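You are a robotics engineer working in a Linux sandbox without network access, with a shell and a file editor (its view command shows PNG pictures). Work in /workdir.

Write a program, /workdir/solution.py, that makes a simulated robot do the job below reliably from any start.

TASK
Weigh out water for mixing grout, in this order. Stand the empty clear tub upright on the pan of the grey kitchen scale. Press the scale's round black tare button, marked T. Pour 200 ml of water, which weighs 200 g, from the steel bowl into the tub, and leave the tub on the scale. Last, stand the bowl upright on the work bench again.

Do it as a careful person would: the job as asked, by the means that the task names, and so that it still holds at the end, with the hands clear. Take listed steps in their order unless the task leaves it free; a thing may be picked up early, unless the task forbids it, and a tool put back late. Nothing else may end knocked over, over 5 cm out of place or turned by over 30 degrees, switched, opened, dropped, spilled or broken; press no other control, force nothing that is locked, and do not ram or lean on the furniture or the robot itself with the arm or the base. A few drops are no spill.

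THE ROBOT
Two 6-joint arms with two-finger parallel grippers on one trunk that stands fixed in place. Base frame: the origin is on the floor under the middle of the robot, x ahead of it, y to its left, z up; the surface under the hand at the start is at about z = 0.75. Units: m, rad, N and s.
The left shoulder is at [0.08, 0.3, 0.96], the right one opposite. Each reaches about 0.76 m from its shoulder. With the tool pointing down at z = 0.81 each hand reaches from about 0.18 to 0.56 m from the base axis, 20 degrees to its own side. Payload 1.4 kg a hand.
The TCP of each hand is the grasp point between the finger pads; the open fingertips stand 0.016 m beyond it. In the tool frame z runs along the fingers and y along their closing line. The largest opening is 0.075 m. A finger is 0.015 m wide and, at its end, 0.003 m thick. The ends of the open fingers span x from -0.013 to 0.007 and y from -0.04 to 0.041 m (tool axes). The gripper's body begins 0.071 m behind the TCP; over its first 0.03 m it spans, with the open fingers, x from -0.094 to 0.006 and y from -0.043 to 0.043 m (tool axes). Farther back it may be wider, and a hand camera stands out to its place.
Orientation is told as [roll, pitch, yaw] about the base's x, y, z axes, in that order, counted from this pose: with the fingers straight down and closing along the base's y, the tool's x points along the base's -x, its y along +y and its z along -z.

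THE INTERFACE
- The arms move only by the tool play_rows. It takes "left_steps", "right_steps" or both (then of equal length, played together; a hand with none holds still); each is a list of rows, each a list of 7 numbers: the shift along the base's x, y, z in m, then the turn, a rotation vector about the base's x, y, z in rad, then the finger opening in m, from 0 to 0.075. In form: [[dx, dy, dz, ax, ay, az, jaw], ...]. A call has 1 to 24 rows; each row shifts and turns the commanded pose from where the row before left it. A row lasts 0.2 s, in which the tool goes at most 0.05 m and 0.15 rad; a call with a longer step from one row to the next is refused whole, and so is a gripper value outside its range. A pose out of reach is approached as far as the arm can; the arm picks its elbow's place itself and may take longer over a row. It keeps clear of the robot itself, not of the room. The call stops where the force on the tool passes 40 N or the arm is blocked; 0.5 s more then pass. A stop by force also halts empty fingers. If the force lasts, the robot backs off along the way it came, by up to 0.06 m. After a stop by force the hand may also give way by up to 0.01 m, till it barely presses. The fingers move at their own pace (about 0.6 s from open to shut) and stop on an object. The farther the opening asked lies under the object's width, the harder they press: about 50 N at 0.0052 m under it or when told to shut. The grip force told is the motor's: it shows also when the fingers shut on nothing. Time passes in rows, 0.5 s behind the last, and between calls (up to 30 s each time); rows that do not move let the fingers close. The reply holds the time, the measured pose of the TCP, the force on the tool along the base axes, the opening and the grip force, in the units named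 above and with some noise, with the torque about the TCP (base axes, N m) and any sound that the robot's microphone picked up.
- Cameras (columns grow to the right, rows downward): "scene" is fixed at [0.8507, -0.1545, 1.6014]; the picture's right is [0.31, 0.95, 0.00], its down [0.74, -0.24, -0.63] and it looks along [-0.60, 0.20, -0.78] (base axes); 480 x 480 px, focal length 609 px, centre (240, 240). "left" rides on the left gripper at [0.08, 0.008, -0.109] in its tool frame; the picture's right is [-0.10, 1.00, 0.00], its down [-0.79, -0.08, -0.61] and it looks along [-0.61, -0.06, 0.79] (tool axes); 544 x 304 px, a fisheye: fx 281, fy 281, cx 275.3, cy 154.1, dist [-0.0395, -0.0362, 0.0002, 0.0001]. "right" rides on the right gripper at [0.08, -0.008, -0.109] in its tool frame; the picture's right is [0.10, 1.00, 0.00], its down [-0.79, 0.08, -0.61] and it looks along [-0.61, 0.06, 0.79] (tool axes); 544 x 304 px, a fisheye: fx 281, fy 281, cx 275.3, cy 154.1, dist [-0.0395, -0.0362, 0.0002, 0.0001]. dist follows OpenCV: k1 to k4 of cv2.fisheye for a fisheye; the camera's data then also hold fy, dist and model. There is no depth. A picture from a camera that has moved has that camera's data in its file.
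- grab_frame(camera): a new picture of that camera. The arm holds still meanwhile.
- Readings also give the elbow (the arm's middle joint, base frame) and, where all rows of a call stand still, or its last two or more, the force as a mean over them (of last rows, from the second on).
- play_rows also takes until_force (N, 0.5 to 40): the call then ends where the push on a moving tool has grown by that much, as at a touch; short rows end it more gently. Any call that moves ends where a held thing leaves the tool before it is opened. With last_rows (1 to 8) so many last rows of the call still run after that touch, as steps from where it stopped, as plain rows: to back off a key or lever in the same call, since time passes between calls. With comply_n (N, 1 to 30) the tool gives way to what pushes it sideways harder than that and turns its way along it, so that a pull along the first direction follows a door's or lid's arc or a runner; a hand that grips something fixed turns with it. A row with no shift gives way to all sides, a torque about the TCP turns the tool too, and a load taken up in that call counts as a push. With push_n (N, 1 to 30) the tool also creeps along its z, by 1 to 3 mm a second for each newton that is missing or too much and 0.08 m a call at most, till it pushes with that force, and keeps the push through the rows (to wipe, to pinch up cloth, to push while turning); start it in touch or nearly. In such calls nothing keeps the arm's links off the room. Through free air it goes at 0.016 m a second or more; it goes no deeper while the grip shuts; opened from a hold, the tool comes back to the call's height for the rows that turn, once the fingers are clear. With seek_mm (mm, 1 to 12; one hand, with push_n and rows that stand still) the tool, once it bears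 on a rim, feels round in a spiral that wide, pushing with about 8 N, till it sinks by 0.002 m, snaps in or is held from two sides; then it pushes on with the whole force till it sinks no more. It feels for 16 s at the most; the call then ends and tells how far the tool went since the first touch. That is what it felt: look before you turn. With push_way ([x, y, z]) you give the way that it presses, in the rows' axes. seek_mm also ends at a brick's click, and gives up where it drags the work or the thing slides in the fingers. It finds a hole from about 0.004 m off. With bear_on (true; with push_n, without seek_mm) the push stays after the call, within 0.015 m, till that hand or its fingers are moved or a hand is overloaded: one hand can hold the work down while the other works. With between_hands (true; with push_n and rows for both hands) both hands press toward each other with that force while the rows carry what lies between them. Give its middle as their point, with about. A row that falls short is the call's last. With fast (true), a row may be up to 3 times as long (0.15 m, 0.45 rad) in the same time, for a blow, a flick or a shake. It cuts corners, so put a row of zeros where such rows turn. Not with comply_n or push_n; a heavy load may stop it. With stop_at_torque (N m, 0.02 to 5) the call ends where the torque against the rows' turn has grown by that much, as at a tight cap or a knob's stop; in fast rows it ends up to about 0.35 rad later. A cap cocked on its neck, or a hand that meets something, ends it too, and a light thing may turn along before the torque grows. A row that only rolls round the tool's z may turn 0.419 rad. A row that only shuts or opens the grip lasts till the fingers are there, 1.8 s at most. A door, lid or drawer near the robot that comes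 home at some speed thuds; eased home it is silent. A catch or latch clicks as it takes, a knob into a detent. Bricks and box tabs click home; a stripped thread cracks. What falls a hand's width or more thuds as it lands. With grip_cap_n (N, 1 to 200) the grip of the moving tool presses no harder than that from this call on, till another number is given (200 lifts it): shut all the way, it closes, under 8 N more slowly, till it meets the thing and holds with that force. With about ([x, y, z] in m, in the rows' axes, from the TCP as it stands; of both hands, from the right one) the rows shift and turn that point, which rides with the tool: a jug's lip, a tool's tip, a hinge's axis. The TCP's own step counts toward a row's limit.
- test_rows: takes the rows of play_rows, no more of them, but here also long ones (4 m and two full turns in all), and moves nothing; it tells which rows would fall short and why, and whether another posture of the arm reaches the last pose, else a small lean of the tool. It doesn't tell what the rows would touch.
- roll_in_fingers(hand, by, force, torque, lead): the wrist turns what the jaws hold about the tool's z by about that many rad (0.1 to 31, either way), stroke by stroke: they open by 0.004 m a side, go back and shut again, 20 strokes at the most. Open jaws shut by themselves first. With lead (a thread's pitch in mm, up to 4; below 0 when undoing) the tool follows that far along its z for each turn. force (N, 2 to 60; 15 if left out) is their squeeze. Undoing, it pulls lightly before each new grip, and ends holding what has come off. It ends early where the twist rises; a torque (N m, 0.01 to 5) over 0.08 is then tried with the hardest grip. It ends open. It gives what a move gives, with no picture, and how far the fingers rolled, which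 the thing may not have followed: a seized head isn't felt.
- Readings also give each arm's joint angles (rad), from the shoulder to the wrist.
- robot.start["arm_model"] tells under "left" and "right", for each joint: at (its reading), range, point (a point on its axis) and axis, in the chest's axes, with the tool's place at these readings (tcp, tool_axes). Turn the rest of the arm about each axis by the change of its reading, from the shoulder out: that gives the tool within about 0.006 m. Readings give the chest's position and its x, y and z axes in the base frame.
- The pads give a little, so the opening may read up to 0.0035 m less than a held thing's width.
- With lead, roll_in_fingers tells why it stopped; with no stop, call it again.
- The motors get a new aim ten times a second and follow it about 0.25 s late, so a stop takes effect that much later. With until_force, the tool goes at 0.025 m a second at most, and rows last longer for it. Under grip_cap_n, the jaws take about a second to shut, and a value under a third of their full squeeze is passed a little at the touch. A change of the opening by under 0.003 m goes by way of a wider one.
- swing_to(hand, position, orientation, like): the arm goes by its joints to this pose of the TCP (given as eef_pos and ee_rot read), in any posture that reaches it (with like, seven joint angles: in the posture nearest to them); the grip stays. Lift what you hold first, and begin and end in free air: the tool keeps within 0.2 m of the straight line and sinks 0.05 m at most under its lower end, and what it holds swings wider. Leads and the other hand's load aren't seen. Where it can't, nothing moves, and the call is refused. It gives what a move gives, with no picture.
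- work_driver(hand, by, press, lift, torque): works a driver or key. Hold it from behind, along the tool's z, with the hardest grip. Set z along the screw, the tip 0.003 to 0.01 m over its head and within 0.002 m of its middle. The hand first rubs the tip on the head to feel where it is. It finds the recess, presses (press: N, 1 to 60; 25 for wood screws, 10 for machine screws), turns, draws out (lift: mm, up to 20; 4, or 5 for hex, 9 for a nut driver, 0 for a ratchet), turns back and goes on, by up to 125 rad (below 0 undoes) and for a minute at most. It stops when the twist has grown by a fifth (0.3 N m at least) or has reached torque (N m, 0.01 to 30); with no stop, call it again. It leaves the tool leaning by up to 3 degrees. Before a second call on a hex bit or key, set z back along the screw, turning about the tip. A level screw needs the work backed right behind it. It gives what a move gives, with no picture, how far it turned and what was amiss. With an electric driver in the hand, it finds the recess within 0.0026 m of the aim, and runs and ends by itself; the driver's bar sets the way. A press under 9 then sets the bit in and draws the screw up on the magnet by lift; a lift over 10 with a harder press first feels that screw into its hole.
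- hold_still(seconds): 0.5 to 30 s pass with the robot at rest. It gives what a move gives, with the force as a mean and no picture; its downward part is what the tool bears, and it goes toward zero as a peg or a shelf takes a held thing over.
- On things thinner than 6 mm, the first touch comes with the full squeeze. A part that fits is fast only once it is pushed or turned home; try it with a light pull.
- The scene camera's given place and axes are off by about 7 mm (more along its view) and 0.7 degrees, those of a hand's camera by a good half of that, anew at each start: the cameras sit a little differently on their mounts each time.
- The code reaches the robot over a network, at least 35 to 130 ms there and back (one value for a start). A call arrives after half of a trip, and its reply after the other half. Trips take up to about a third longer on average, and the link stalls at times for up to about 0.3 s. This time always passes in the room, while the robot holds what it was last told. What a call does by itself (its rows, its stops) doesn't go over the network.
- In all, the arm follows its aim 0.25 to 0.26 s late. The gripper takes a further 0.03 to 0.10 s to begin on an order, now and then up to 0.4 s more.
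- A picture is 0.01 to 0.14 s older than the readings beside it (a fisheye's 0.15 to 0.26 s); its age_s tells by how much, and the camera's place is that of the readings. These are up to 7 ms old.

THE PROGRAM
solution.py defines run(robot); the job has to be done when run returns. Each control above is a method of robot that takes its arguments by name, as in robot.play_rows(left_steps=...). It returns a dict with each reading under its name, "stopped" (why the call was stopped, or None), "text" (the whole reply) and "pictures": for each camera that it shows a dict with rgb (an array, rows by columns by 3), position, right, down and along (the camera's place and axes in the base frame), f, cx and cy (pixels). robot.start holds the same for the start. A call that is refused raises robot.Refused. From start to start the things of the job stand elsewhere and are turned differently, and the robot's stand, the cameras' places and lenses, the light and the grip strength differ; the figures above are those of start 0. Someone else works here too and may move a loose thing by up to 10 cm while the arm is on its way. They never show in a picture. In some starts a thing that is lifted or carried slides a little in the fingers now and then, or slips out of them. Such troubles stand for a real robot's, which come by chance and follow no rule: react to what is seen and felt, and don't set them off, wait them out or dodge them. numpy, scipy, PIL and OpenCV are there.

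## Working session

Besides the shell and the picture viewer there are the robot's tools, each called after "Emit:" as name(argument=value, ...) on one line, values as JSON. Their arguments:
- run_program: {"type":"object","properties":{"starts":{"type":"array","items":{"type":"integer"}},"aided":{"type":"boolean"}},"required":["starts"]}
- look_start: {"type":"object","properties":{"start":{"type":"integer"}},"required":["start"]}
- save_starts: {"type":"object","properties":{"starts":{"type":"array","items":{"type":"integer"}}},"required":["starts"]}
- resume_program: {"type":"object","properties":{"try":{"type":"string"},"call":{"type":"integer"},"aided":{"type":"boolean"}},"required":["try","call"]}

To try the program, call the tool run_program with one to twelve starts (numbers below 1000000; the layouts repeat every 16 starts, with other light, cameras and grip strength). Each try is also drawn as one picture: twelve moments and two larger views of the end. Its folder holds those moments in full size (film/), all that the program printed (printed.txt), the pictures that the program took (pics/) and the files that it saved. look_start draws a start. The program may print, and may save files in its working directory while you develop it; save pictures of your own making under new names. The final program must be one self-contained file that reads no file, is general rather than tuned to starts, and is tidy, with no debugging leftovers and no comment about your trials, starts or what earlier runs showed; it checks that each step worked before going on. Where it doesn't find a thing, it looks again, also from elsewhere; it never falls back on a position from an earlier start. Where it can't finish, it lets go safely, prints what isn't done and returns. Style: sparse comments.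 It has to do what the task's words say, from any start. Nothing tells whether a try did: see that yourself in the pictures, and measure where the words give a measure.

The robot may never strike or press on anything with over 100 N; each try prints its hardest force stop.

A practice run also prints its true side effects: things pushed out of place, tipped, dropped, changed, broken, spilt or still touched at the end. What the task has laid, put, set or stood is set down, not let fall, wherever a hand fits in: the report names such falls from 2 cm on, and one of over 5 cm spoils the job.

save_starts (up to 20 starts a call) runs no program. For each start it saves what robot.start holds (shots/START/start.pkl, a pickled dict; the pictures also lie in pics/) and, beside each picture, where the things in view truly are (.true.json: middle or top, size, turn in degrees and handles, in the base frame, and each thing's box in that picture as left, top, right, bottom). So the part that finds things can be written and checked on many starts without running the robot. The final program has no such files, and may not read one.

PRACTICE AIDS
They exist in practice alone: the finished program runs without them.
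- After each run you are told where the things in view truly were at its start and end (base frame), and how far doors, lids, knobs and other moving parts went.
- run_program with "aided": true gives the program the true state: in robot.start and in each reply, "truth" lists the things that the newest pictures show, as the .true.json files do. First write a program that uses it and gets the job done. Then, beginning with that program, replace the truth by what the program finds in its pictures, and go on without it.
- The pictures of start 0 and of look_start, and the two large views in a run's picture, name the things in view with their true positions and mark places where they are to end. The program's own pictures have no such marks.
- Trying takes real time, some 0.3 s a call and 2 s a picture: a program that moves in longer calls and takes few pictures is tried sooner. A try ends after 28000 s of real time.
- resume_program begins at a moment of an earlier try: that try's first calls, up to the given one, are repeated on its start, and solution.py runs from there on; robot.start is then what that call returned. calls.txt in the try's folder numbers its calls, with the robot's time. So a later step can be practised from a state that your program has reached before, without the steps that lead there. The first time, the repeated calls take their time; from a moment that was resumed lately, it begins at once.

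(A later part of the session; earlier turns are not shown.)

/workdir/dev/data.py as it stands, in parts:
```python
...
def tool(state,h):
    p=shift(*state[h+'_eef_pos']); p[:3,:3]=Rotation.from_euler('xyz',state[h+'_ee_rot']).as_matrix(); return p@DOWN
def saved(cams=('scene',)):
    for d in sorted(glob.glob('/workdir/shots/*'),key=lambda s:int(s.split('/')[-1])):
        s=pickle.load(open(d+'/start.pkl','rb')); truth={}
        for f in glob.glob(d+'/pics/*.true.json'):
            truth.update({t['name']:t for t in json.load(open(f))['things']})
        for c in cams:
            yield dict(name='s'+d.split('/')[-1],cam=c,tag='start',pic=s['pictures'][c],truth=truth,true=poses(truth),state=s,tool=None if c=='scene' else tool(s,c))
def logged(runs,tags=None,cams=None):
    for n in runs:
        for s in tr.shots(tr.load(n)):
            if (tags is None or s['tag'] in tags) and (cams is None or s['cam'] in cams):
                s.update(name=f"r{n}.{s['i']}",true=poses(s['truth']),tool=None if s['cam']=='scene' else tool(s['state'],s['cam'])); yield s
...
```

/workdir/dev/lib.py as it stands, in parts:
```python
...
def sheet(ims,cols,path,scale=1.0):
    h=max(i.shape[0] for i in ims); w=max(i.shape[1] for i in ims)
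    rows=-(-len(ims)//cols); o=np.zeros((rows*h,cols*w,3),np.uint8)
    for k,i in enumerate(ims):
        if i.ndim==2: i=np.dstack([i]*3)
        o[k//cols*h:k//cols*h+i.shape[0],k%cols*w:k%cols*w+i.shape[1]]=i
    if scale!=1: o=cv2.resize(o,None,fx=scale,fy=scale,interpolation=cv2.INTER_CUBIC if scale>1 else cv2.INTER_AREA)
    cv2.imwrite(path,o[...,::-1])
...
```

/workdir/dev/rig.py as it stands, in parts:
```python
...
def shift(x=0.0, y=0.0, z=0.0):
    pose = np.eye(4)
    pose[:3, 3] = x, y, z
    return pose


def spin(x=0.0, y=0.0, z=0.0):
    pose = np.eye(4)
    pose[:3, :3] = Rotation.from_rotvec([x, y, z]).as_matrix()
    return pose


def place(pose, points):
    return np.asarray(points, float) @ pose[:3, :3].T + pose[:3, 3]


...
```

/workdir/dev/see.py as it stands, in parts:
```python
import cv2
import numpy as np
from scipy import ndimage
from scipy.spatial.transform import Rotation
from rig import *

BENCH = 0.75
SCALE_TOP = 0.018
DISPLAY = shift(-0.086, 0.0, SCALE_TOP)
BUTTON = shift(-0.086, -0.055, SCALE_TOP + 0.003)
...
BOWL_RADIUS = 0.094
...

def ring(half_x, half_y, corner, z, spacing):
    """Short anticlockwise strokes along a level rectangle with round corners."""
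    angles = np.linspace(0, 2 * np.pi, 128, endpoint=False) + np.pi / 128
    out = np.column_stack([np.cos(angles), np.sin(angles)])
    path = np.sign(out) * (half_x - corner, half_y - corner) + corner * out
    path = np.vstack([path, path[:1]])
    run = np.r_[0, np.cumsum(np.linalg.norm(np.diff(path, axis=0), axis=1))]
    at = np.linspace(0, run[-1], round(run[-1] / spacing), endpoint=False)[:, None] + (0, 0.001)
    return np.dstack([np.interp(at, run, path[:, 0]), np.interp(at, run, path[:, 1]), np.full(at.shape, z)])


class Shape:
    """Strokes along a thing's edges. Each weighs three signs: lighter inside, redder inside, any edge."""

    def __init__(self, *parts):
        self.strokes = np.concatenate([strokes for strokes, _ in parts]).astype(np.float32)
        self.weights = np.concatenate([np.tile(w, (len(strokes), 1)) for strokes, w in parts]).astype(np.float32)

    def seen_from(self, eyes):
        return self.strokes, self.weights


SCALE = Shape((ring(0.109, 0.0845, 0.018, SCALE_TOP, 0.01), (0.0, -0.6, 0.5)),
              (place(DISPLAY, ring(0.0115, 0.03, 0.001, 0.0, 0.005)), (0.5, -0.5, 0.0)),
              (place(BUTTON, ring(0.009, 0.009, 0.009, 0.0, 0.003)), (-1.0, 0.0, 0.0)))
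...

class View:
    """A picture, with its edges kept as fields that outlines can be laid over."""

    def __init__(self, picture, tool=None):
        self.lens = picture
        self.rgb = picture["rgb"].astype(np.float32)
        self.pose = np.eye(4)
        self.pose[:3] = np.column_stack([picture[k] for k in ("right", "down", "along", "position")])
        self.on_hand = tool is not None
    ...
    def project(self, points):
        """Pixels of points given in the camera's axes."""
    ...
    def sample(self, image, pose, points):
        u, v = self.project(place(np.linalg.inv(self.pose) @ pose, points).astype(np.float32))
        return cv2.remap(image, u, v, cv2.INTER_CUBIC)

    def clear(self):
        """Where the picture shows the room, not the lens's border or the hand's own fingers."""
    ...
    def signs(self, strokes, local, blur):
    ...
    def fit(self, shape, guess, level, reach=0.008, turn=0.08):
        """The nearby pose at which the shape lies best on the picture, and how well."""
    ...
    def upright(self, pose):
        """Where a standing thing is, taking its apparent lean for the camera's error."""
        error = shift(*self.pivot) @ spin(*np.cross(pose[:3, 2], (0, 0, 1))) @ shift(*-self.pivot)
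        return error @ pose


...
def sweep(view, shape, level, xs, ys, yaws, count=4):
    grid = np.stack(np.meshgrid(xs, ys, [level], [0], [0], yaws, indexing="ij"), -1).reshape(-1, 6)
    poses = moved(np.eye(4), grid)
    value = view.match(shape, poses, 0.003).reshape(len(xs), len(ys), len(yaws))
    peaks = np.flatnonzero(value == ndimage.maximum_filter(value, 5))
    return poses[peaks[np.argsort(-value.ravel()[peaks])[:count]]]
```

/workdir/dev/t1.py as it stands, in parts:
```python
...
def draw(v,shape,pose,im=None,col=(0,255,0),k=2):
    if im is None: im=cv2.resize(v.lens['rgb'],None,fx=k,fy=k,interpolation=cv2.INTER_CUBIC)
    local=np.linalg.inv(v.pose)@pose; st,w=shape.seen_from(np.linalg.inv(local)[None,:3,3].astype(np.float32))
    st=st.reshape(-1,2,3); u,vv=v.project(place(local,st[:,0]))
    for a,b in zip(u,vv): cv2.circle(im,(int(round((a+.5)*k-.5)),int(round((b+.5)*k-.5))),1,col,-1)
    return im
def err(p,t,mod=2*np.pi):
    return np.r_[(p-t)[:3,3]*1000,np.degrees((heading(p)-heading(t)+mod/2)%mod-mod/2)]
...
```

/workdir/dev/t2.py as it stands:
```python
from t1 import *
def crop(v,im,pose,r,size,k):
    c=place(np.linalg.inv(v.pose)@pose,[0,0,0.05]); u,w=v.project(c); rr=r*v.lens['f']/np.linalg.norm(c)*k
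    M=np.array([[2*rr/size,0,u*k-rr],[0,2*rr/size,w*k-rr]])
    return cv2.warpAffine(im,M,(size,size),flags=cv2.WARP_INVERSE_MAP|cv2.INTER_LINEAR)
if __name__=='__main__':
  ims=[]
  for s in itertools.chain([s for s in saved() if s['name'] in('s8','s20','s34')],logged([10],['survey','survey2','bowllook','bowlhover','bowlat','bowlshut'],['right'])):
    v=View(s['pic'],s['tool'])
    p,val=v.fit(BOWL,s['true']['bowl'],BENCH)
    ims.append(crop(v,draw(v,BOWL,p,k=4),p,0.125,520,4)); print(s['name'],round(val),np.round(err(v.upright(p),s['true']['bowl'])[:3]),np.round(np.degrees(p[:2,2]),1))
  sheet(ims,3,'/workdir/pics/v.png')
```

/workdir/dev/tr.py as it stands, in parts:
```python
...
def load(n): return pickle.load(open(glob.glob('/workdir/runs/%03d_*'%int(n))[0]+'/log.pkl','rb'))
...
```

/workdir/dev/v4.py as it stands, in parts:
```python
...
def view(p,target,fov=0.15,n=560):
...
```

```bash
cd /workdir/dev; cat > t3.py <<'E'
from t1 import *
np.set_printoptions(linewidth=200,suppress=True)
B=Shape((ring(*[0.094]*3,0.089,0.007),(0.15,-0.3,0.8)),(ring(*[0.087]*3,0.088,0.01),(-0.7,0.0,0.2)))
F=[]
for s in saved(('scene',)):
    v=View(s['pic'],s['tool']); t=s['true']['bowl']
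    g=sweep(v,B,BENCH,t[0,3]+np.arange(-.036,.037,.004),t[1,3]+np.arange(-.036,.037,.004),[0.],2)
    p,val=max([v.fit(B,x,BENCH,reach=0.005) for x in g],key=lambda f:f[1])
    e=err(v.upright(p),t)[:3]
    q,_=max([v.fit(SCALE,x,BENCH) for x in sweep(v,SCALE,BENCH,np.arange(0.35,0.6,0.007),np.arange(-0.15,0.05,0.007),[0.],2)],key=lambda f:f[1]); e2=e-err(v.upright(q),s['true']['scale'])[:3]
    F.append((s,v,p,e2)); 
E=np.array([f[3] for f in F]); print('scene',E.mean(0).round(1),E.std(0).round(1))
rs=np.arange(0.032,0.0461,0.002); print(rs)
for z in np.arange(0,0.03,0.003):
    R=np.array([[v.signs(ring(r,r,r,z,0.004).astype(np.float32),(np.linalg.inv(v.pose)@p)[None].astype(np.float32),0.0).mean((0,1)) for r in rs] for s,v,p,e in F]).mean(0)
    print(round(z,3),R[:,0].round(2),R[:,2].round(2))
E
python3 t3.py
```

```text
scene [-0.3 -0.5  1.8] [10.   6.2  4.5]
[0.032 0.034 0.036 0.038 0.04  0.042 0.044 0.046]
0.0 [0.28 0.29 0.29 0.29 0.28 0.26 0.23 0.21] [0.17 0.19 0.22 0.23 0.23 0.22 0.23 0.24]
0.003 [0.28 0.3  0.29 0.28 0.27 0.26 0.25 0.23] [0.18 0.2  0.22 0.24 0.25 0.26 0.27 0.28]
0.006 [0.27 0.3  0.3  0.28 0.25 0.24 0.23 0.24] [0.18 0.22 0.23 0.25 0.26 0.28 0.3  0.32]
0.009 [0.26 0.28 0.3  0.3  0.26 0.22 0.2  0.23] [0.16 0.22 0.27 0.29 0.3  0.31 0.31 0.32]
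0.012 [0.22 0.25 0.28 0.3  0.3  0.25 0.22 0.23] [0.16 0.21 0.3  0.37 0.38 0.36 0.33 0.29]
0.015 [0.17 0.18 0.24 0.32 0.36 0.34 0.29 0.22] [0.15 0.22 0.34 0.47 0.48 0.42 0.35 0.25]
0.018 [0.09 0.1  0.22 0.38 0.46 0.43 0.32 0.2 ] [0.15 0.25 0.4  0.54 0.55 0.45 0.3  0.18]
0.021 [0.   0.09 0.29 0.47 0.53 0.45 0.3  0.17] [0.2  0.3  0.45 0.57 0.54 0.39 0.22 0.12]
0.024 [0.03 0.2  0.4  0.51 0.49 0.38 0.26 0.16] [0.27 0.35 0.47 0.51 0.42 0.27 0.18 0.11]
0.027 [0.18 0.35 0.43 0.42 0.37 0.31 0.23 0.16] [0.33 0.41 0.42 0.34 0.26 0.2  0.15 0.1 ]
```

```bash
cd /workdir/dev; cat > t3.py <<'E'
from t2 import *
np.set_printoptions(linewidth=200,suppress=True)
B=Shape((ring(*[0.094]*3,0.089,0.007),(0.15,-0.3,0.8)),(ring(*[0.087]*3,0.088,0.01),(-0.7,0.0,0.2)),(ring(*[0.04]*3,0.018,0.01),(0.5,0.0,0.0)))
F=[];ims=[]
for s in saved(('scene',)):
    v=View(s['pic'],s['tool']); t=s['true']['bowl']
    g=sweep(v,B,BENCH,t[0,3]+np.arange(-.036,.037,.004),t[1,3]+np.arange(-.036,.037,.004),[0.],2)
    p,val=max([v.fit(B,x,BENCH,reach=0.005) for x in g],key=lambda f:f[1])
    e=err(v.upright(p),t)[:3]
    q,_=max([v.fit(SCALE,x,BENCH) for x in sweep(v,SCALE,BENCH,np.arange(0.35,0.6,0.007),np.arange(-0.15,0.05,0.007),[0.],2)],key=lambda f:f[1]); e1=err(v.upright(q),s['true']['scale']); e2=e-e1[:3]
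    F.append((s,v,p,e2))
    if np.abs(e2).max()>12: print(s['name'],e.round(),e1.round(1),round(val),s['truth']['water bowl']['yaw']); ims.append(crop(v,draw(v,B,p,k=4),p,0.125,400,4))
E=np.array([f[3] for f in F]); print('scene',E.mean(0).round(1),E.std(0).round(1)); sheet(ims,4,'/workdir/pics/v.png')
E
python3 t3.py
```

```text
s3 [-11. -21.  -0.] [ 7.4 -6.4  3.   0.7] 79 171.0
s6 [  6. -28.   3.] [  0.7 -12.5  -0.9   0.6] 83 -88.0
s11 [ -2. -18.  -3.] [10.3 -8.3  1.6  0.7] 77 173.0
s13 [10.  2.  0.] [-5.1 -2.   4.1 -0. ] 57 -6.0
s15 [-8. -1.  1.] [ 4.2 -0.8  1.7 -0.5] 75 -106.0
s17 [-15. -13.  -2.] [-1.5 -5.6  0.8  0.9] 50 -131.0
s19 [-11.   0.  -2.] [ 4.  -0.6 -0.2  0.2] 87 171.0
s22 [19.  6.  1.] [ 1.7  7.2 -5.   0.9] 88 -88.0
s24 [-26. -24.  -5.] [-4.9 -6.9 -2.4  0.3] 82 -28.0
s31 [-9.  3.  4.] [10.8  4.5  7.8 -0.7] 95 -106.0
scene [-0.9 -1.7  1.9] [9.5 6.  3.8]
```

View /workdir/pics/v.png

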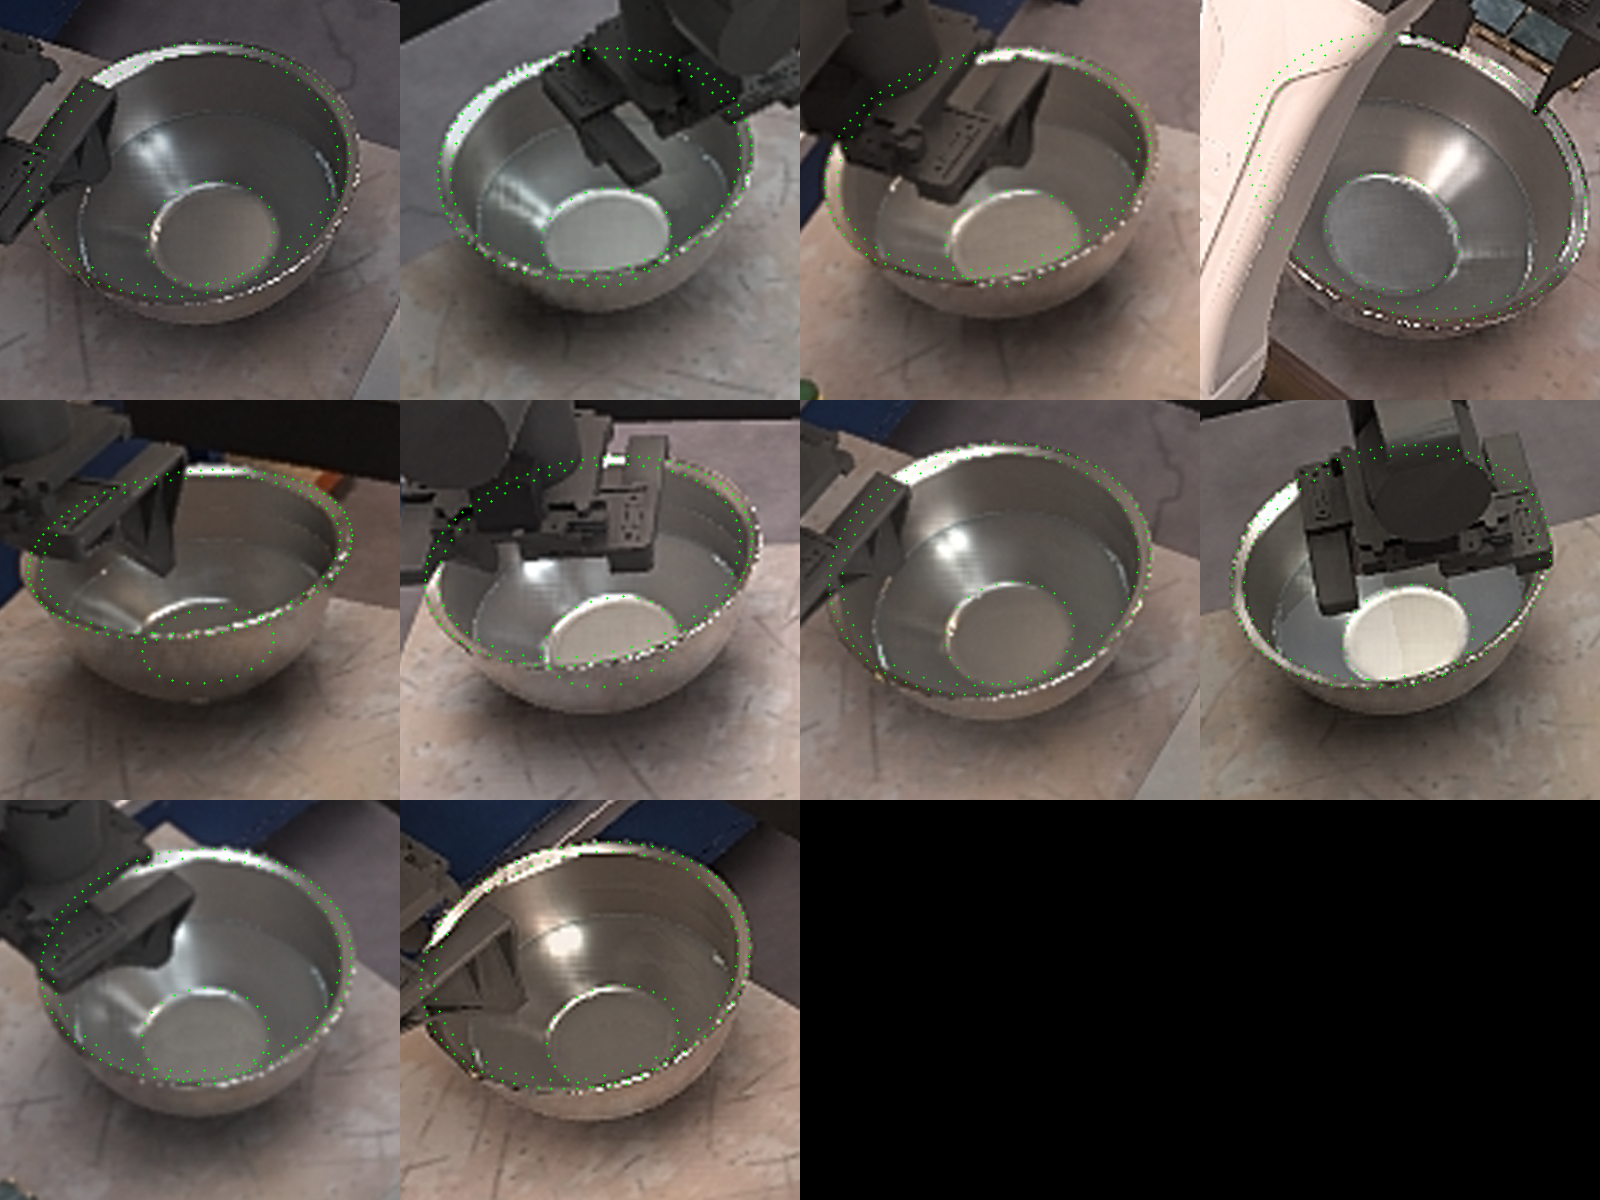

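```bash
cd /workdir/dev; cat > t4.py <<'E'
from t2 import *
ims=[]
def top(v,pose,w,res):
    X,Y=np.meshgrid(np.arange(-w,w,res),np.arange(-w,w,res))
    im=v.sample(v.rgb,pose,np.dstack([X,-Y,0*X])); g=np.log(im.mean(2)+12); g=g-cv2.GaussianBlur(g,(0,0),25)
    o=np.clip(128+g*700,0,255).astype(np.uint8); o=np.dstack([o]*3)
    for k in range(0,o.shape[0],20): o[k,::20]=(255,0,0)
    return o
for s in logged([10],['survey','survey2','hover','check']):
    if s['i'] in(3,4,8,18):
        v=View(s['pic'],s['tool'])
        for z in(0.116,0.002): ims.append(top(v,s['true']['tub']@shift(z=z),0.11,0.0005))
sheet(ims,4,'/workdir/pics/v.png')
E
python3 t4.py
```

```text
/workdir/dev/t4.py:5: RuntimeWarning: invalid value encountered in log
  im=v.sample(v.rgb,pose,np.dstack([X,-Y,0*X])); g=np.log(im.mean(2)+12); g=g-cv2.GaussianBlur(g,(0,0),25)
/workdir/dev/t4.py:6: RuntimeWarning: invalid value encountered in cast
  o=np.clip(128+g*700,0,255).astype(np.uint8); o=np.dstack([o]*3)
```

View /workdir/pics/v.png

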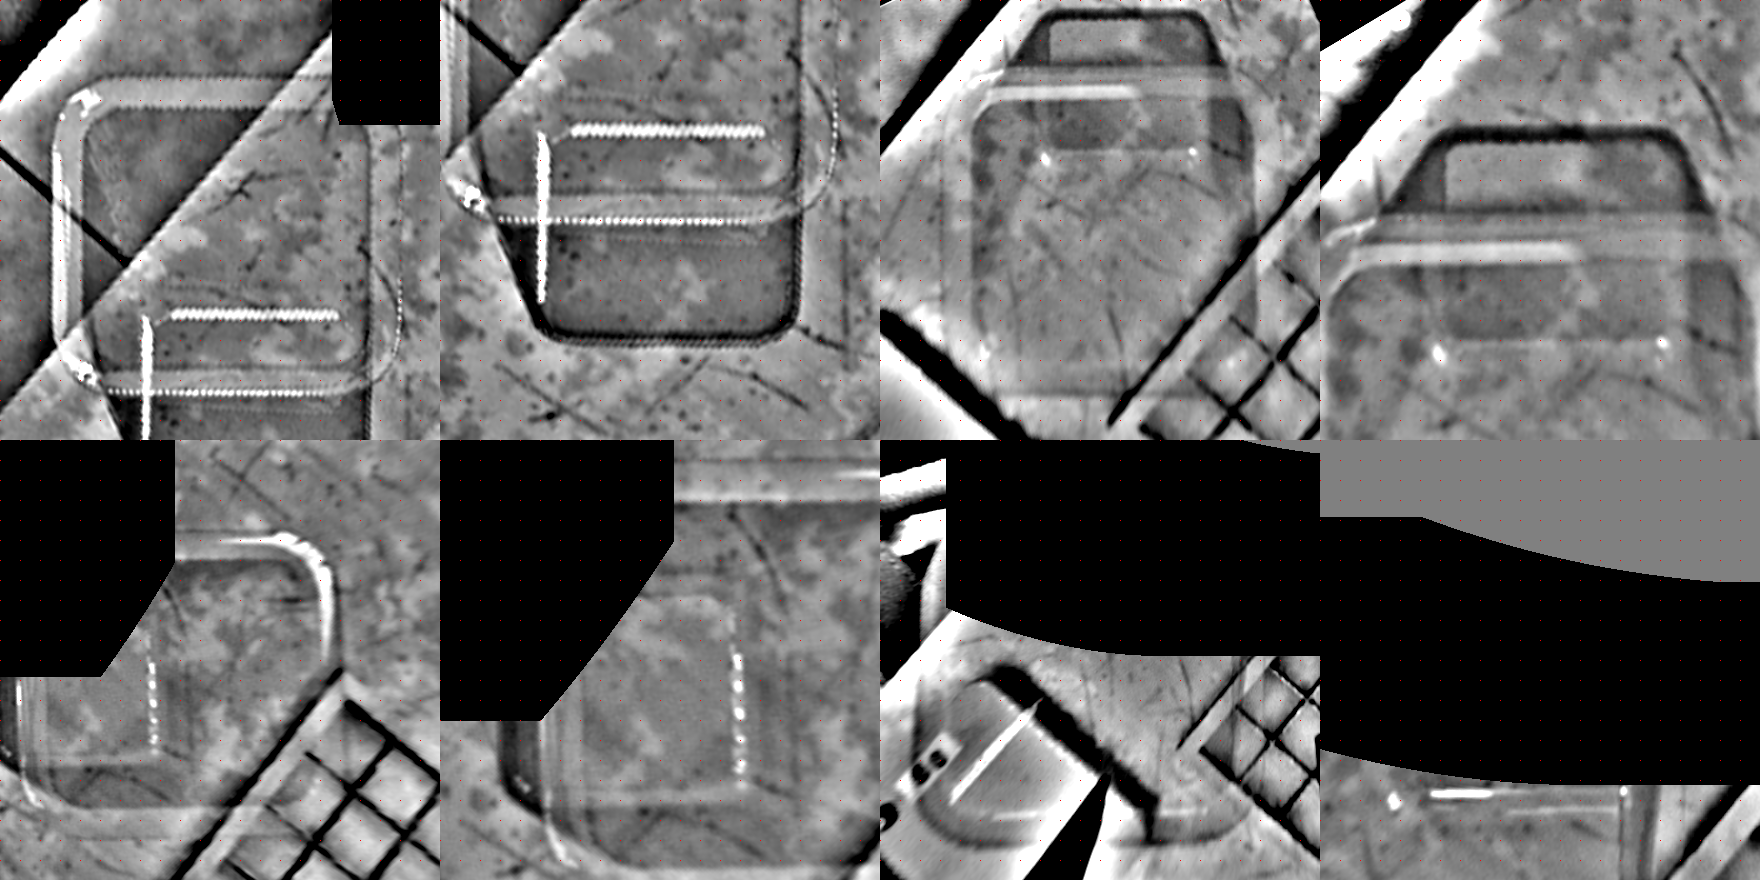

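```bash
cd /workdir/dev; python3 - <<'E'
s=open('see.py').read()
a=s.index('SCALE = Shape(')
b=s.index('class View')
s=s[:a]+'''class Tub(Shape):
    """A clear tub shows other edges on the side that faces the camera, and its walls' outline."""

    def __init__(self, *parts, foot, top, wall):
        super().__init__(*[(strokes, near) for strokes, near, _ in parts])
        self.behind = Shape(*[(strokes, far) for strokes, _, far in parts]).weights
        self.foot, self.top, self.wall = foot.astype(np.float32), top.astype(np.float32), np.float32(wall)

    def seen_from(self, eyes):
        along = self.strokes[:, 1] - self.strokes[:, 0]
        outward = np.cross(along, np.float32([0, 0, 1])) * 1000 + np.float32([0, 0, -0.1])
        facing = eyes @ outward.T > (outward * self.strokes[:, 0]).sum(1)
        weights = np.where(facing[..., None], self.weights, self.behind)
        outward = np.cross(np.roll(self.foot, -1, 0) - self.foot, self.top - self.foot)
        facing = (eyes @ outward.T > (outward * self.foot).sum(1)).astype(int)
        change = facing - np.roll(facing, 1, 1)
        at = np.float32(np.linspace(0.05, 0.9, 11)[:, None] + (0, 0.01))[..., None]
        sides = [self.foot[i, None, None] + (self.top - self.foot)[i, None, None] * way
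                 for i, way in ((change.argmin(1), at), (change.argmax(1), at[:, ::-1]))]
        walls = np.broadcast_to(facing.any(1)[:, None, None] * self.wall, (len(eyes), 2 * len(at), 3))
        strokes = np.broadcast_to(self.strokes, (len(eyes), *self.strokes.shape))
        return np.concatenate([strokes, *sides], 1), np.concatenate([weights, walls], 1)


SCALE = Shape((ring(0.109, 0.0845, 0.018, SCALE_TOP, 0.01), (0.0, -0.6, 0.5)),
              (place(DISPLAY, ring(0.0115, 0.03, 0.001, 0.0, 0.005)), (0.5, -0.5, 0.0)),
              (place(BUTTON, ring(0.009, 0.009, 0.009, 0.0, 0.003)), (-1.0, 0.0, 0.0)))
BOWL = Shape((ring(*[BOWL_RADIUS] * 3, 0.089, 0.007), (0.15, -0.3, 0.8)),
             (ring(*[0.087] * 3, 0.088, 0.01), (-0.7, 0.0, 0.2)),
             (ring(*[0.04] * 3, 0.016, 0.01), (0.4, 0.0, 0.0)))
def make_tub(g, w):
    return Tub((ring(g[0], g[1], g[2], g[3], 0.012), w[0], w[1]),
          (ring(g[4], g[5], g[6], g[7], 0.012), w[2], w[3]),
          (ring(g[8], g[9], g[10], g[11], 0.01), w[4], w[5]),
          (ring(g[12], g[13], 0.008, g[14], 0.012), w[6], w[7]),
          foot=corners(g[15], g[16], g[17], 0.005, 24), top=corners(g[18], g[19], g[20], 0.105, 24), wall=w[8])
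TG = [0.088, 0.081, 0.03, 0.114, 0.072, 0.065, 0.017, 0.114, 0.065, 0.057, 0.014, 0.003, 0.055, 0.048, 0.003, 0.065, 0.057, 0.014, 0.074, 0.067, 0.018]
TW = [(0.5, -0.4, 0.2), (0.2, -0.4, 0.3), (-0.3, 0.3, 0.1), (-0.6, 0.3, 0.1), (-1.0, -0.2, 0.2), (0, 0, 0), (0.3, 0, 0), (0.2, 0, 0.1), (-0.9, -0.2, 0.2)]
TUB = make_tub(TG, TW)


'''+s[b:]
a=s.index('def ring'); b=s.index('class Shape')
s=s[:a]+'''def corners(half_x, half_y, radius, z, count):
    """Points round the corners of a level rectangle, anticlockwise."""
    angles = (np.arange(count) + 0.5) * 2 * np.pi / count
    out = np.column_stack([np.cos(angles), np.sin(angles)])
    return np.column_stack([np.sign(out) * (half_x - radius, half_y - radius) + radius * out, np.full(count, z)])


def ring(half_x, half_y, radius, z, spacing):
    """Short strokes, evenly spaced along such a rectangle."""
    path = corners(half_x, half_y, radius, z, 128)
    path = np.vstack([path, path[:1]])
    run = np.r_[0, np.cumsum(np.linalg.norm(np.diff(path, axis=0), axis=1))]
    at = np.linspace(0, run[-1], round(run[-1] / spacing), endpoint=False)[:, None] + (0, 0.001)
    return np.dstack([np.interp(at, run, axis) for axis in path.T])


'''+s[b:]
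open('see.py','w').write(s)
E
cat > t5.py <<'E'
from t2 import *
ims=[]
for s in itertools.chain(saved(),logged([10],['survey','survey2','high','hover'],['scene','left'])):
    v=View(s['pic'],s['tool']); t0=time.time()
    fits=sorted([v.fit(TUB,g,BENCH,reach=0.006) for g in sweep(v,TUB,BENCH,np.arange(0.22,0.58,0.007),np.arange(0.05,0.42,0.007),np.arange(0,np.pi,np.pi/20),5)],key=lambda f:-f[1])
    e=err(v.upright(fits[0][0]),s['true']['tub'],np.pi); other=[f[1] for f in fits if np.linalg.norm((f[0]-fits[0][0])[:2,3])>0.03]
    print(s['name'],s['cam'],s['tag'],np.round(e).astype(int),round(fits[0][1]),round(max(other+[0])),'%.1fs'%(time.time()-t0))
    ims.append(crop(v,draw(v,TUB,fits[0][0],k=3),s['true']['tub'],0.15,240,3))
sheet(ims,8,'/workdir/pics/v.png')
E
python3 t5.py
```

```text
s0 scene start [-1  0 -2  0] 94 32 3.0s
s1 scene start [-7 17  2  1] 71 47 3.4s
s2 scene start [-3  3  0  1] 97 72 2.8s
s3 scene start [-1 -1  9  0] 85 35 3.5s
s4 scene start [-22  -4  -2   0] 97 37 2.6s
s5 scene start [-29 -27  -3   1] 110 35 2.5s
s6 scene start [-10  -8  -2  -1] 87 39 2.9s
s7 scene start [ 2 -4 -3  1] 99 39 3.4s
s8 scene start [-6  5  3  0] 132 87 3.1s
s9 scene start [-8  4 -1  1] 113 38 3.0s
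s10 scene start [2 8 4 1] 117 80 3.0s
s11 scene start [-2 -4  4  2] 105 38 3.4s
s12 scene start [-7 13 -2  0] 109 40 2.7s
s13 scene start [0 3 4 0] 98 61 3.0s
s14 scene start [-10   6   0   1] 97 32 2.9s
s15 scene start [-1  0  0 -1] 99 40 3.2s
s16 scene start [-6 11 -2  0] 116 41 3.3s
s17 scene start [ -4 -10   1   1] 92 70 3.3s
s18 scene start [-8 30  5  0] 100 80 2.9s
s19 scene start [-5  5  3 -1] 88 31 3.4s
s20 scene start [-21   6  -1   2] 110 73 2.8s
s21 scene start [-25   1  -5   2] 115 45 3.0s
s22 scene start [-8  9 -2  2] 92 43 3.0s
s23 scene start [-3 -9 -1  0] 63 32 3.1s
s24 scene start [-22 -11  -3 -90] 51 34 3.1s
s25 scene start [-2  8 -3  0] 114 39 2.9s
s26 scene start [-3 -3  3  3] 49 30 3.6s
s27 scene start [ 1 -6  1  2] 100 65 3.2s
s28 scene start [-16   4  -5   0] 107 46 3.2s
s29 scene start [ 6  7 10 -1] 75 66 3.3s
s30 scene start [-12  -3  -1   0] 104 37 3.5s
s31 scene start [ 0 -4  0 -2] 60 35 3.4s
s32 scene start [17  3  4  1] 93 33 3.5s
s33 scene start [-7 19 -2  1] 110 0 3.2s
s34 scene start [ 5 15  2  0] 93 71 3.3s
s35 scene start [ 2 13 -1 -2] 97 35 3.0s
r10.3 scene survey [ 2  1 -2  0] 109 41 3.3s
r10.4 left survey [ 8 -3 -7  0] 90 34 3.7s
r10.7 scene survey2 [ 2  0 -2  0] 110 40 2.7s
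r10.8 left survey2 [ 2 -8 -7  1] 93 35 3.3s
r10.11 left high [218  68   2  52] 49 42 4.1s
r10.13 left hover [-1 -4 -4  1] 75 49 3.8s
r10.14 scene hover [2 2 0 0] 110 32 2.8s
r10.16 left high [168   6   4  49] 36 30 4.2s
r10.18 left hover [178  68   7 -40] 44 38 4.0s
r10.19 scene hover [2 0 0 0] 102 31 3.4s
```

View /workdir/pics/v.png

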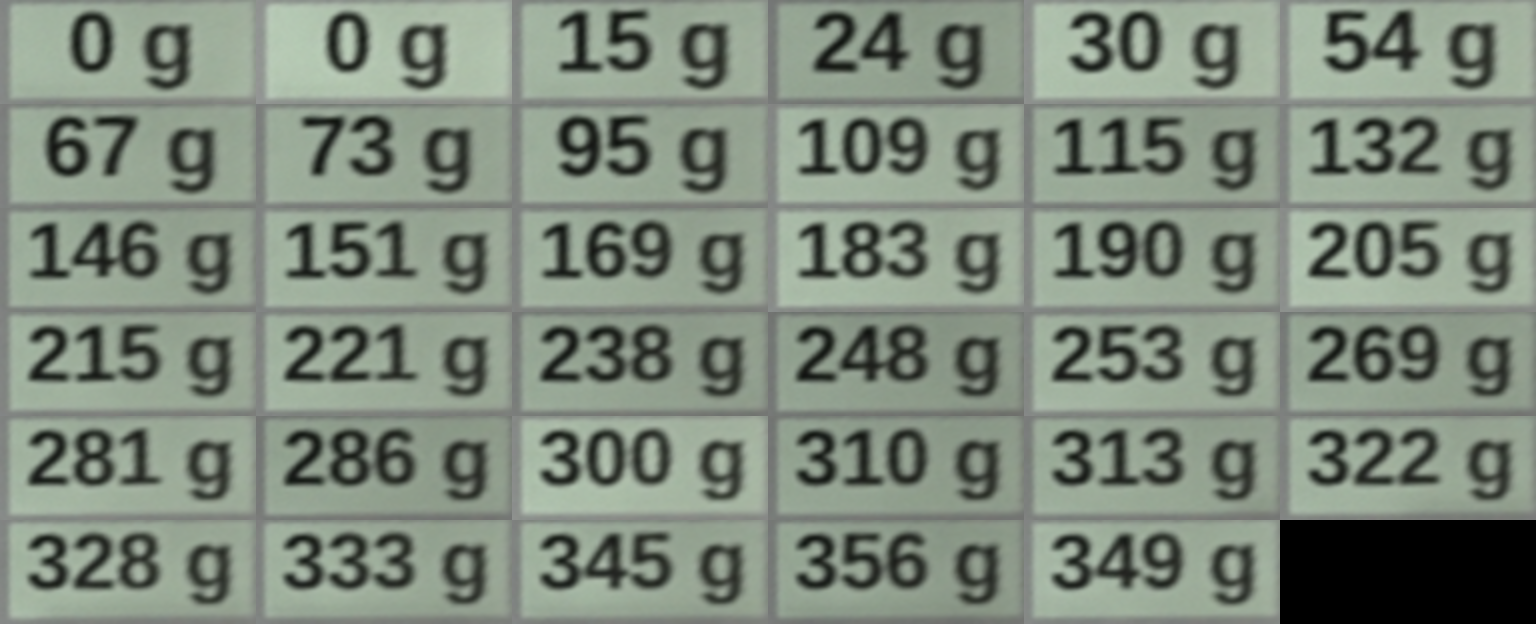

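```bash
cd /workdir/dev; cat > t7.py <<'E'
from t2 import *
crops=pickle.load(open('crops10.pkl','rb'))
lab=[0]*17+[15,24,30,54,67,73,95,109,115,132,146,151,169,183,190,205,215,221,238,248,253,269,281,286,300,310,313,322,328,333,345,356,349]
def ink(c):
    g=c.mean(2); bg=cv2.blur(cv2.morphologyEx(g,cv2.MORPH_CLOSE,np.ones((13,13))),(9,9)); i=1-g/bg; return i/np.percentile(i,99)
for n in(1,2,3):
    m=np.mean([ink(c) for c,l in zip(crops,lab) if len(str(l))==n],0)
    col=m[6:44].mean(0); on=np.flatnonzero(col[6:-6]>0.12)+6
    print(n,'x',(on[0]-63.5)/2,(on[-1]-63.5)/2,end=' ')
    row=m[:,on[0]:on[0]+20*n].mean(1); on2=np.flatnonzero(row[3:-3]>0.2)+3; print('y',(on2[0]-25.5)/2,(on2[-1]-25.5)/2)
    print(''.join(str(min(9,int(x*14))) for x in col))
g=np.mean([c.mean(2) for c in crops],0); print(g[44,:8].round(),g[44,-8:].round(),g[:6,12].round(),g[-7:,12].round())
E
python3 t7.py
```

```text
1 x -14.25 15.75 y -9.75 4.75
33332100000000000000000000000000001357898754333346789864200000000000000124678876543334567999853100000000000000000000000000000012
2 x -20.25 21.75 y -9.75 4.75
33332100000000000000001234566555566666666542111134555554444556777653210000000000000123567876544333456899864310000000000000000012
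3 x -24.25 25.75 y -9.25 4.25
33332000000000123444455666666654321012345555444556676643211124566554444556665431000000000000012457776543333457887642100000000012
[101. 100. 100. 104. 112. 120. 127. 129.] [122. 122. 123. 122. 120. 117. 112. 108.] [ 99. 107. 119. 126. 127. 127.] [127. 128. 128. 122. 111. 102.  98.]
```

```bash
cd /workdir/dev; cat > t7.py <<'E'
from t2 import *
crops=pickle.load(open('crops10.pkl','rb'))
lab=[0]*17+[15,24,30,54,67,73,95,109,115,132,146,151,169,183,190,205,215,221,238,248,253,269,281,286,300,310,313,322,328,333,345,356,349]
def ink(c):
    g=c.mean(2); bg=cv2.blur(cv2.morphologyEx(g,cv2.MORPH_CLOSE,np.ones((13,13))),(9,9)); i=1-g/bg; return i/np.percentile(i,99)
acc={}
for c,l in zip(crops[15:],lab[15:]):
    t=str(l); n=len(t); w=18*n+29; pitch=min(0.667,51.7/w)
    X,Y=np.meshgrid((np.arange(w)-(w-1)/2)*pitch+0.75,(np.arange(32)-15.5)*pitch-0.3)
    p=cv2.remap(ink(c).astype(np.float32),np.float32(X*2+63.5),np.float32(Y*2+25.5),cv2.INTER_LINEAR)
    for k,ch in enumerate(t): acc.setdefault(ch,[]).append(p[:,18*k:18*k+18])
    acc.setdefault('g',[]).append(p[:,-19:-1])
G=[cv2.resize(np.mean(acc[ch],0),(9,16),interpolation=cv2.INTER_AREA) for ch in '0123456789g']
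for r in range(16):
    print('"'+''.join(''.join(' .:+#'[int(np.clip(round((x-0.08)*4.6),0,4))] if (r<13 or k==10) and 0<r else ' ' for x in g[r]) for k,g in enumerate(G))+'"')
E
python3 t7.py
```

```text
"                                                                                                   "
" .+###+.   :+#:    :+###+.  :####+.     :#+. .+####+:  .+###+. :######+. :+#+++:  :+###+.          "
" +#:.+#:  +###+   .##::+#: .##::+#:    :###. .+#:...   +#+::+: .::::+##..##:.:#+..+#:.+#:          "
".++. .++..:.:#+   .+:  .#+..:.  :#+   .++++. .++.     .#+.  .       :#: :#+  .++.:#+  .++. .+++::+:"
":#+  .++.   :#+        :#+      :#:   ++:+#. .++:::.  :#:....      .++. .++. :#: :#:  .++..+#+::+#:"
":#:  .+#.   :#+       .+#:    :+#:.  :+. +#. .######: :#+++#+.     :#:   :+++#+. :#+. :#+.:#+. .++:"
":#:   ++.   :#+      :##:    .++#+. .+:  ++. .::..:#+.:##:.:#+.   .#+    :#+:++: .+#+++#+.:#:   :+:"
":#+  .++.   :#+     :##:       .:#+.:#:..+#:.     .+#::#+  .++.   +#:   :#+  .++. .:+::++.:#:   :+:"
".#+. .++.   :#+    :#+.    ...  .++.+#######: .    +#::#+  .++.  .#+.   :#:  .+#:     .++.:#:   :+:"
".+#. :#:    :#+.  .##:  .  :#+. :#+.....:+#:.:++. .++..++. .#+.  :#+    :#+. .++..::..:#: .++:.:++:"
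" :##+#+. .:+###++.:###++++..+##+##:      ++. .+#++##:  :+++##:   :#:    .+#+++#: .+#++#+. .:++++++:"
"  .++:.  .:+++++:..:::::::. .:++:.       ::.  .:++:.    .:+:.    :+.     .::+:.   .:++:.    .:..:+:"
"                                                                                           ... .++."
"                                                                                          .:++:++: "
"                                                                                           .::+::  "
"                                                                                                   "
```

```bash
cd /workdir/dev; cat >> t7.py <<'E'
rows=['    "'+''.join(''.join(' .:+#'[int(np.clip(round((x/np.percentile(g,97)-0.08)*4.4),0,4))] if (r<13 or k==10) and 0<r else ' ' for x in g[r]) for k,g in enumerate(G))+'",' for r in range(1,15)]
open('digits.py','w').write('''import cv2
import numpy as np
from see import *

FONT = (
'''+'\n'.join(rows)+'''
)
INK = np.pad(np.float32([[" .:+#".index(dot) for dot in row] for row in FONT]), ((1, 1), (0, 0)))
GLYPHS = [cv2.resize(cell, (18, 32)) for cell in np.hsplit(INK, 11)]


def read_display(view, scale):
    """The grams shown, or None where no number matches clearly."""
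    readings = []
    for minus, count in ((0, 1), (0, 2), (0, 3), (11, 1), (11, 2), (11, 3)):
        width = minus + 18 * count + 29
        pitch = min(0.000667, 0.0517 / width)
        across, down = np.meshgrid(np.arange(-43, 44) * pitch, np.arange(-20, 20) * pitch)
        grey = view.sample(view.rgb, scale @ DISPLAY, np.dstack([-down, -across, 0 * down])).mean(2)
        paper = cv2.blur(cv2.morphologyEx(grey, cv2.MORPH_CLOSE, np.ones((11, 11))), (7, 7))
        ink = (1 - grey / np.maximum(paper, 1)) * (np.abs(across) < 0.0285) * (np.abs(down) < 0.0108)
        ink = np.pad(ink, ((0, 0), (4, 4))).astype(np.float32)
        maps = np.array([cv2.matchTemplate(ink, glyph, cv2.TM_CCOEFF_NORMED) for glyph in GLYPHS])
        left = (87 - width) // 2
        cells = [left + minus + 18 * k for k in range(count)]
        unit = left + width - 19
        total = maps[10, :, unit:unit + 9] + sum(maps[:10, :, x:x + 9].max(0) for x in cells)
        dy, dx = np.unravel_index(total.argmax(), total.shape)
        line = np.zeros_like(ink)
        line[dy + 14:dy + 17, left + dx + 1:left + dx + max(minus - 1, 0)] = 4
        line[dy:dy + 32, unit + dx:unit + dx + 18] = GLYPHS[10]
        value, margin = 0, 1.0
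        for x in cells:
            near = maps[:10, max(dy - 1, 0):dy + 2, max(x + dx - 1, 0):x + dx + 2].max((1, 2))
            second, digit = np.argsort(near)[-2:]
            line[dy:dy + 32, x + dx:x + dx + 18] = GLYPHS[digit]
            value, margin = 10 * value + int(digit), min(margin, near[digit] - near[second])
        likeness = cv2.matchTemplate(ink, line, cv2.TM_CCOEFF_NORMED)[0, 0]
        readings.append((likeness, margin, -value if minus else value))
    return sorted(readings)[::-1]
''')
E
python3 t7.py >/dev/null; cat > t8.py <<'E'
from t2 import *
from digits import *
p=None; o=[]
for s in logged([10],['view','pour','survey','survey2','check','tared','bowllook','bowlover','tarelook']):
    v=View(s['pic'],s['tool'])
    if p is None or s['tag']!='pour':
        t=s['true']['scale']; p,val=max([v.fit(SCALE,g,BENCH) for g in sweep(v,SCALE,BENCH,t[0,3]+np.arange(-.03,.03,.004),t[1,3]+np.arange(-.03,.03,.004),[-.06,0,.06],2)],key=lambda f:f[1])
    t0=time.time(); r=read_display(v,p); dt=time.time()-t0
    if s['tag']!='pour': print(s['name'],s['tag'],s['cam'],round(val),r[0][2],'%.2f %.2f next %.2f'%(r[0][0],r[0][1],r[1][0]))
    else: o.append('%d(%.2f %.2f %.2f)'%(r[0][2],r[0][0],r[0][1],r[1][0]))
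print(*o[14:],dt)
E
python3 t8.py
```

```text
Traceback (most recent call last):
  File "/workdir/dev/t8.py", line 8, in <module>
    t0=time.time(); r=read_display(v,p); dt=time.time()-t0
                      ~~~~~~~~~~~~^^^^^
  File "/workdir/dev/digits.py", line 40, in read_display
    total = maps[10, :, unit:unit + 9] + sum(maps[:10, :, x:x + 9].max(0) for x in cells)
            ~~~~~~~~~~~~~~~~~~~~~~~~~~~^~~~~~~~~~~~~~~~~~~~~~~~~~~~~~~~~~~~~~~~~~~~~~~~~~
ValueError: operands could not be broadcast together with shapes (9,7) (9,9) 
```

```bash
cd /workdir/dev; sed -i 's/np.arange(-43, 44)/np.arange(-48, 49)/; s/(87 - width)/(97 - width)/' digits.py; python3 t8.py
```

```text
r10.3 survey scene 115 0 0.95 0.10 next 0.86
r10.4 survey left 115 4 0.70 0.11 next 0.69
r10.5 survey right 126 0 0.96 0.14 next 0.66
r10.7 survey2 scene 116 0 0.96 0.10 next 0.87
r10.8 survey2 left 127 0 0.96 0.13 next 0.91
r10.9 survey2 right 90 0 0.72 0.09 next 0.70
r10.39 check left 119 321 0.93 0.18 next 0.69
r10.40 check right 118 321 0.95 0.20 next 0.73
r10.41 check scene 112 321 0.92 0.11 next 0.64
r10.44 tarelook right 88 771 0.83 0.02 next 0.65
r10.50 tared right 90 0 0.86 0.15 next 0.64
r10.53 bowllook right 108 0 0.96 0.12 next 0.61
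r10.69 bowlover right 14 -88 0.38 0.01 next 0.38
r10.70 bowlover left 118 0 0.96 0.12 next 0.91
r10.71 bowlover scene 55 -183 0.43 0.04 next 0.41
r10.74 view left 84 0 0.97 0.14 next 0.93
0(0.97 0.14 0.92) 0(0.97 0.14 0.92) 15(0.96 0.14 0.92) 24(0.96 0.22 0.92) 30(0.97 0.13 0.93) 54(0.97 0.14 0.93) 67(0.97 0.09 0.93) 73(0.97 0.16 0.93) 95(0.97 0.12 0.93) 109(0.98 0.13 0.72) 115(0.97 0.15 0.73) 132(0.97 0.16 0.73) 146(0.98 0.10 0.73) 151(0.98 0.13 0.73) 169(0.97 0.09 0.72) 183(0.97 0.12 0.72) 190(0.98 0.13 0.73) 205(0.97 0.13 0.70) 215(0.97 0.11 0.71) 221(0.97 0.22 0.70) 238(0.97 0.10 0.72) 248(0.98 0.11 0.72) 253(0.97 0.13 0.72) 269(0.98 0.10 0.71) 281(0.97 0.11 0.70) 286(0.98 0.10 0.72) 300(0.97 0.13 0.69) 310(0.97 0.13 0.69) 313(0.97 0.14 0.69) 322(0.97 0.16 0.70) 328(0.97 0.10 0.71) 333(0.97 0.15 0.70) 345(0.97 0.09 0.71) 356(0.97 0.08 0.71) 349(0.98 0.14 0.72) 0.03964877128601074
```

```bash
cd /workdir/dev; cat kin.py | head -50; cat > t9.py <<'E'
from t2 import *
S={s['cam']:s for s in logged([10],['survey'],['left','right'])}
V={c:View(s['pic'],s['tool']) for c,s in S.items()}
M={c:np.linalg.inv(S[c]['tool'])@V[c].pose for c in V}
C={c:V[c].clear() for c in V}
cv2.imwrite('/workdir/pics/v.png',np.hstack([C['left'],C['right']]).astype(np.uint8)*255)
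def vis(c,tool,pts):
    u,v=V[c].project(place(np.linalg.inv(tool@M[c]),pts)); ok=(u>8)&(u<535)&(v>8)&(v<295)
    return (ok&C[c][np.clip(v,0,303).astype(int),np.clip(u,0,543).astype(int)]).mean()
tubpts=TUB.strokes[:,0]; sc=SCALE.strokes[:,0]
L=[s['true'] for s in saved()][:16]
if __name__=='__main__':
  res=[]
  for dx,dy,z,yaw,pit in itertools.product([-0.16,-0.12,-0.08],[-0.22,-0.18,-0.14,-0.1,-0.05],[0.24,0.28,0.32],[0,0.3,0.6,0.9,1.2],[0,-0.15,-0.3,-0.45]):
    T=shift(dx,dy,z)@spin(z=yaw)@spin(y=pit)@DOWN
    a=[vis('right',t['scale']@T,place(t['tub'],tubpts)) for t in L]
    res.append((min(a),np.mean(a),vis('right',T,sc),vis('right',T,place(shift(z=0.045)@PAN,tubpts)),dx,dy,z,yaw,pit))
  res=np.array(res); np.set_printoptions(suppress=True,linewidth=150)
  print(res[np.argsort(-(res[:,0]+res[:,1]+2*res[:,2]+2*res[:,3]))[:14]].round(2))
E
python3 t9.py
```

```text
import pickle, numpy as np
from scipy.spatial.transform import Rotation as Rot
from scipy.optimize import least_squares
M=pickle.load(open('/workdir/shots/0/start.pkl','rb'))['arm_model']
R0=np.diag([-1.,1,-1])
def ori(r,p,y): return Rot.from_euler('xyz',[r,p,y]).as_matrix()@R0
IDX=[0,1,3,4,5,6]
def fk(h,q,M=M,pts=False):
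    m=M[h]; R=np.eye(3); t=np.zeros(3); P=[]
    for k,i in enumerate(IDX):
        a=np.array(m['axis'][i]); a/=np.linalg.norm(a); p=np.array(m['point'][i])
        P.append(R@p+t+[0,0,0.96])
        Ri=Rot.from_rotvec(a*(q[k]-m['at'][i])).as_matrix()
        t=t+R@(p-Ri@p); R=R@Ri
    T=Rot.from_matrix(np.array(m['tool_axes']).T).as_matrix()
    out=(R@np.array(m['tcp'])+t+[0,0,0.96], R@T)
    return out+(P,) if pts else out
def ik(h,p,R,q0=None):
    m=M[h]; rg=np.array(m['range'])[IDX]
    q0=np.array(m['at'])[IDX] if q0 is None else q0
    def f(q):
        a,b=fk(h,q); return np.r_[a-p,0.2*Rot.from_matrix(b@R.T).as_rotvec()]
    s=least_squares(f,np.clip(q0,rg[:,0]+1e-6,rg[:,1]-1e-6),bounds=(rg[:,0],rg[:,1]))
    return s.x, np.linalg.norm(s.fun), np.minimum(s.x-rg[:,0],rg[:,1]-s.x).min()
if __name__=='__main__':
    print(fk('left',[-0.005, 0.438, 1.293, 1.415, 1.564, -0.005]))
    for x in (0.2,0.25,0.3,0.35,0.4,0.45,0.5,0.55):
        o=[]
        for pitch in (0.3,0,-0.2,-0.4,-0.6):
            zz=[z for z in np.arange(0.78,1.3,0.02) if ik('left',np.array([x,0.25,z]),ori(0,pitch,0))[1]<1e-3]
            o.append('%.2f-%.2f'%(min(zz),max(zz)) if zz else '   none  ')
        print(x,o)
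[[ 1.    1.    1.    1.   -0.08 -0.22  0.32  0.3  -0.15]
 [ 1.    1.    1.    1.   -0.12 -0.22  0.32  0.3  -0.3 ]
 [ 1.    1.    0.99  1.   -0.16 -0.22  0.32  0.3  -0.45]
 [ 1.    1.    1.    0.98 -0.12 -0.22  0.28  0.3  -0.3 ]
 [ 1.    1.    1.    0.98 -0.16 -0.22  0.28  0.3  -0.45]
 [ 1.    1.    1.    0.97 -0.08 -0.18  0.32  0.3  -0.15]
 [ 1.    1.    1.    0.97 -0.08 -0.22  0.32  0.3   0.  ]
 [ 0.98  1.    0.98  1.   -0.12 -0.22  0.28  0.3  -0.45]
 [ 1.    1.    1.    0.95 -0.16 -0.22  0.32  0.3  -0.3 ]
 [ 1.    1.    1.    0.95 -0.12 -0.22  0.32  0.3  -0.15]
 [ 0.94  0.99  1.    0.98 -0.08 -0.22  0.28  0.3  -0.15]
 [ 0.91  0.97  1.    1.   -0.08 -0.22  0.28  0.3  -0.3 ]
 [ 0.94  0.98  1.    0.98 -0.12 -0.22  0.24  0.3  -0.45]
 [ 0.99  1.    0.94  1.   -0.08 -0.22  0.32  0.3  -0.3 ]]
```

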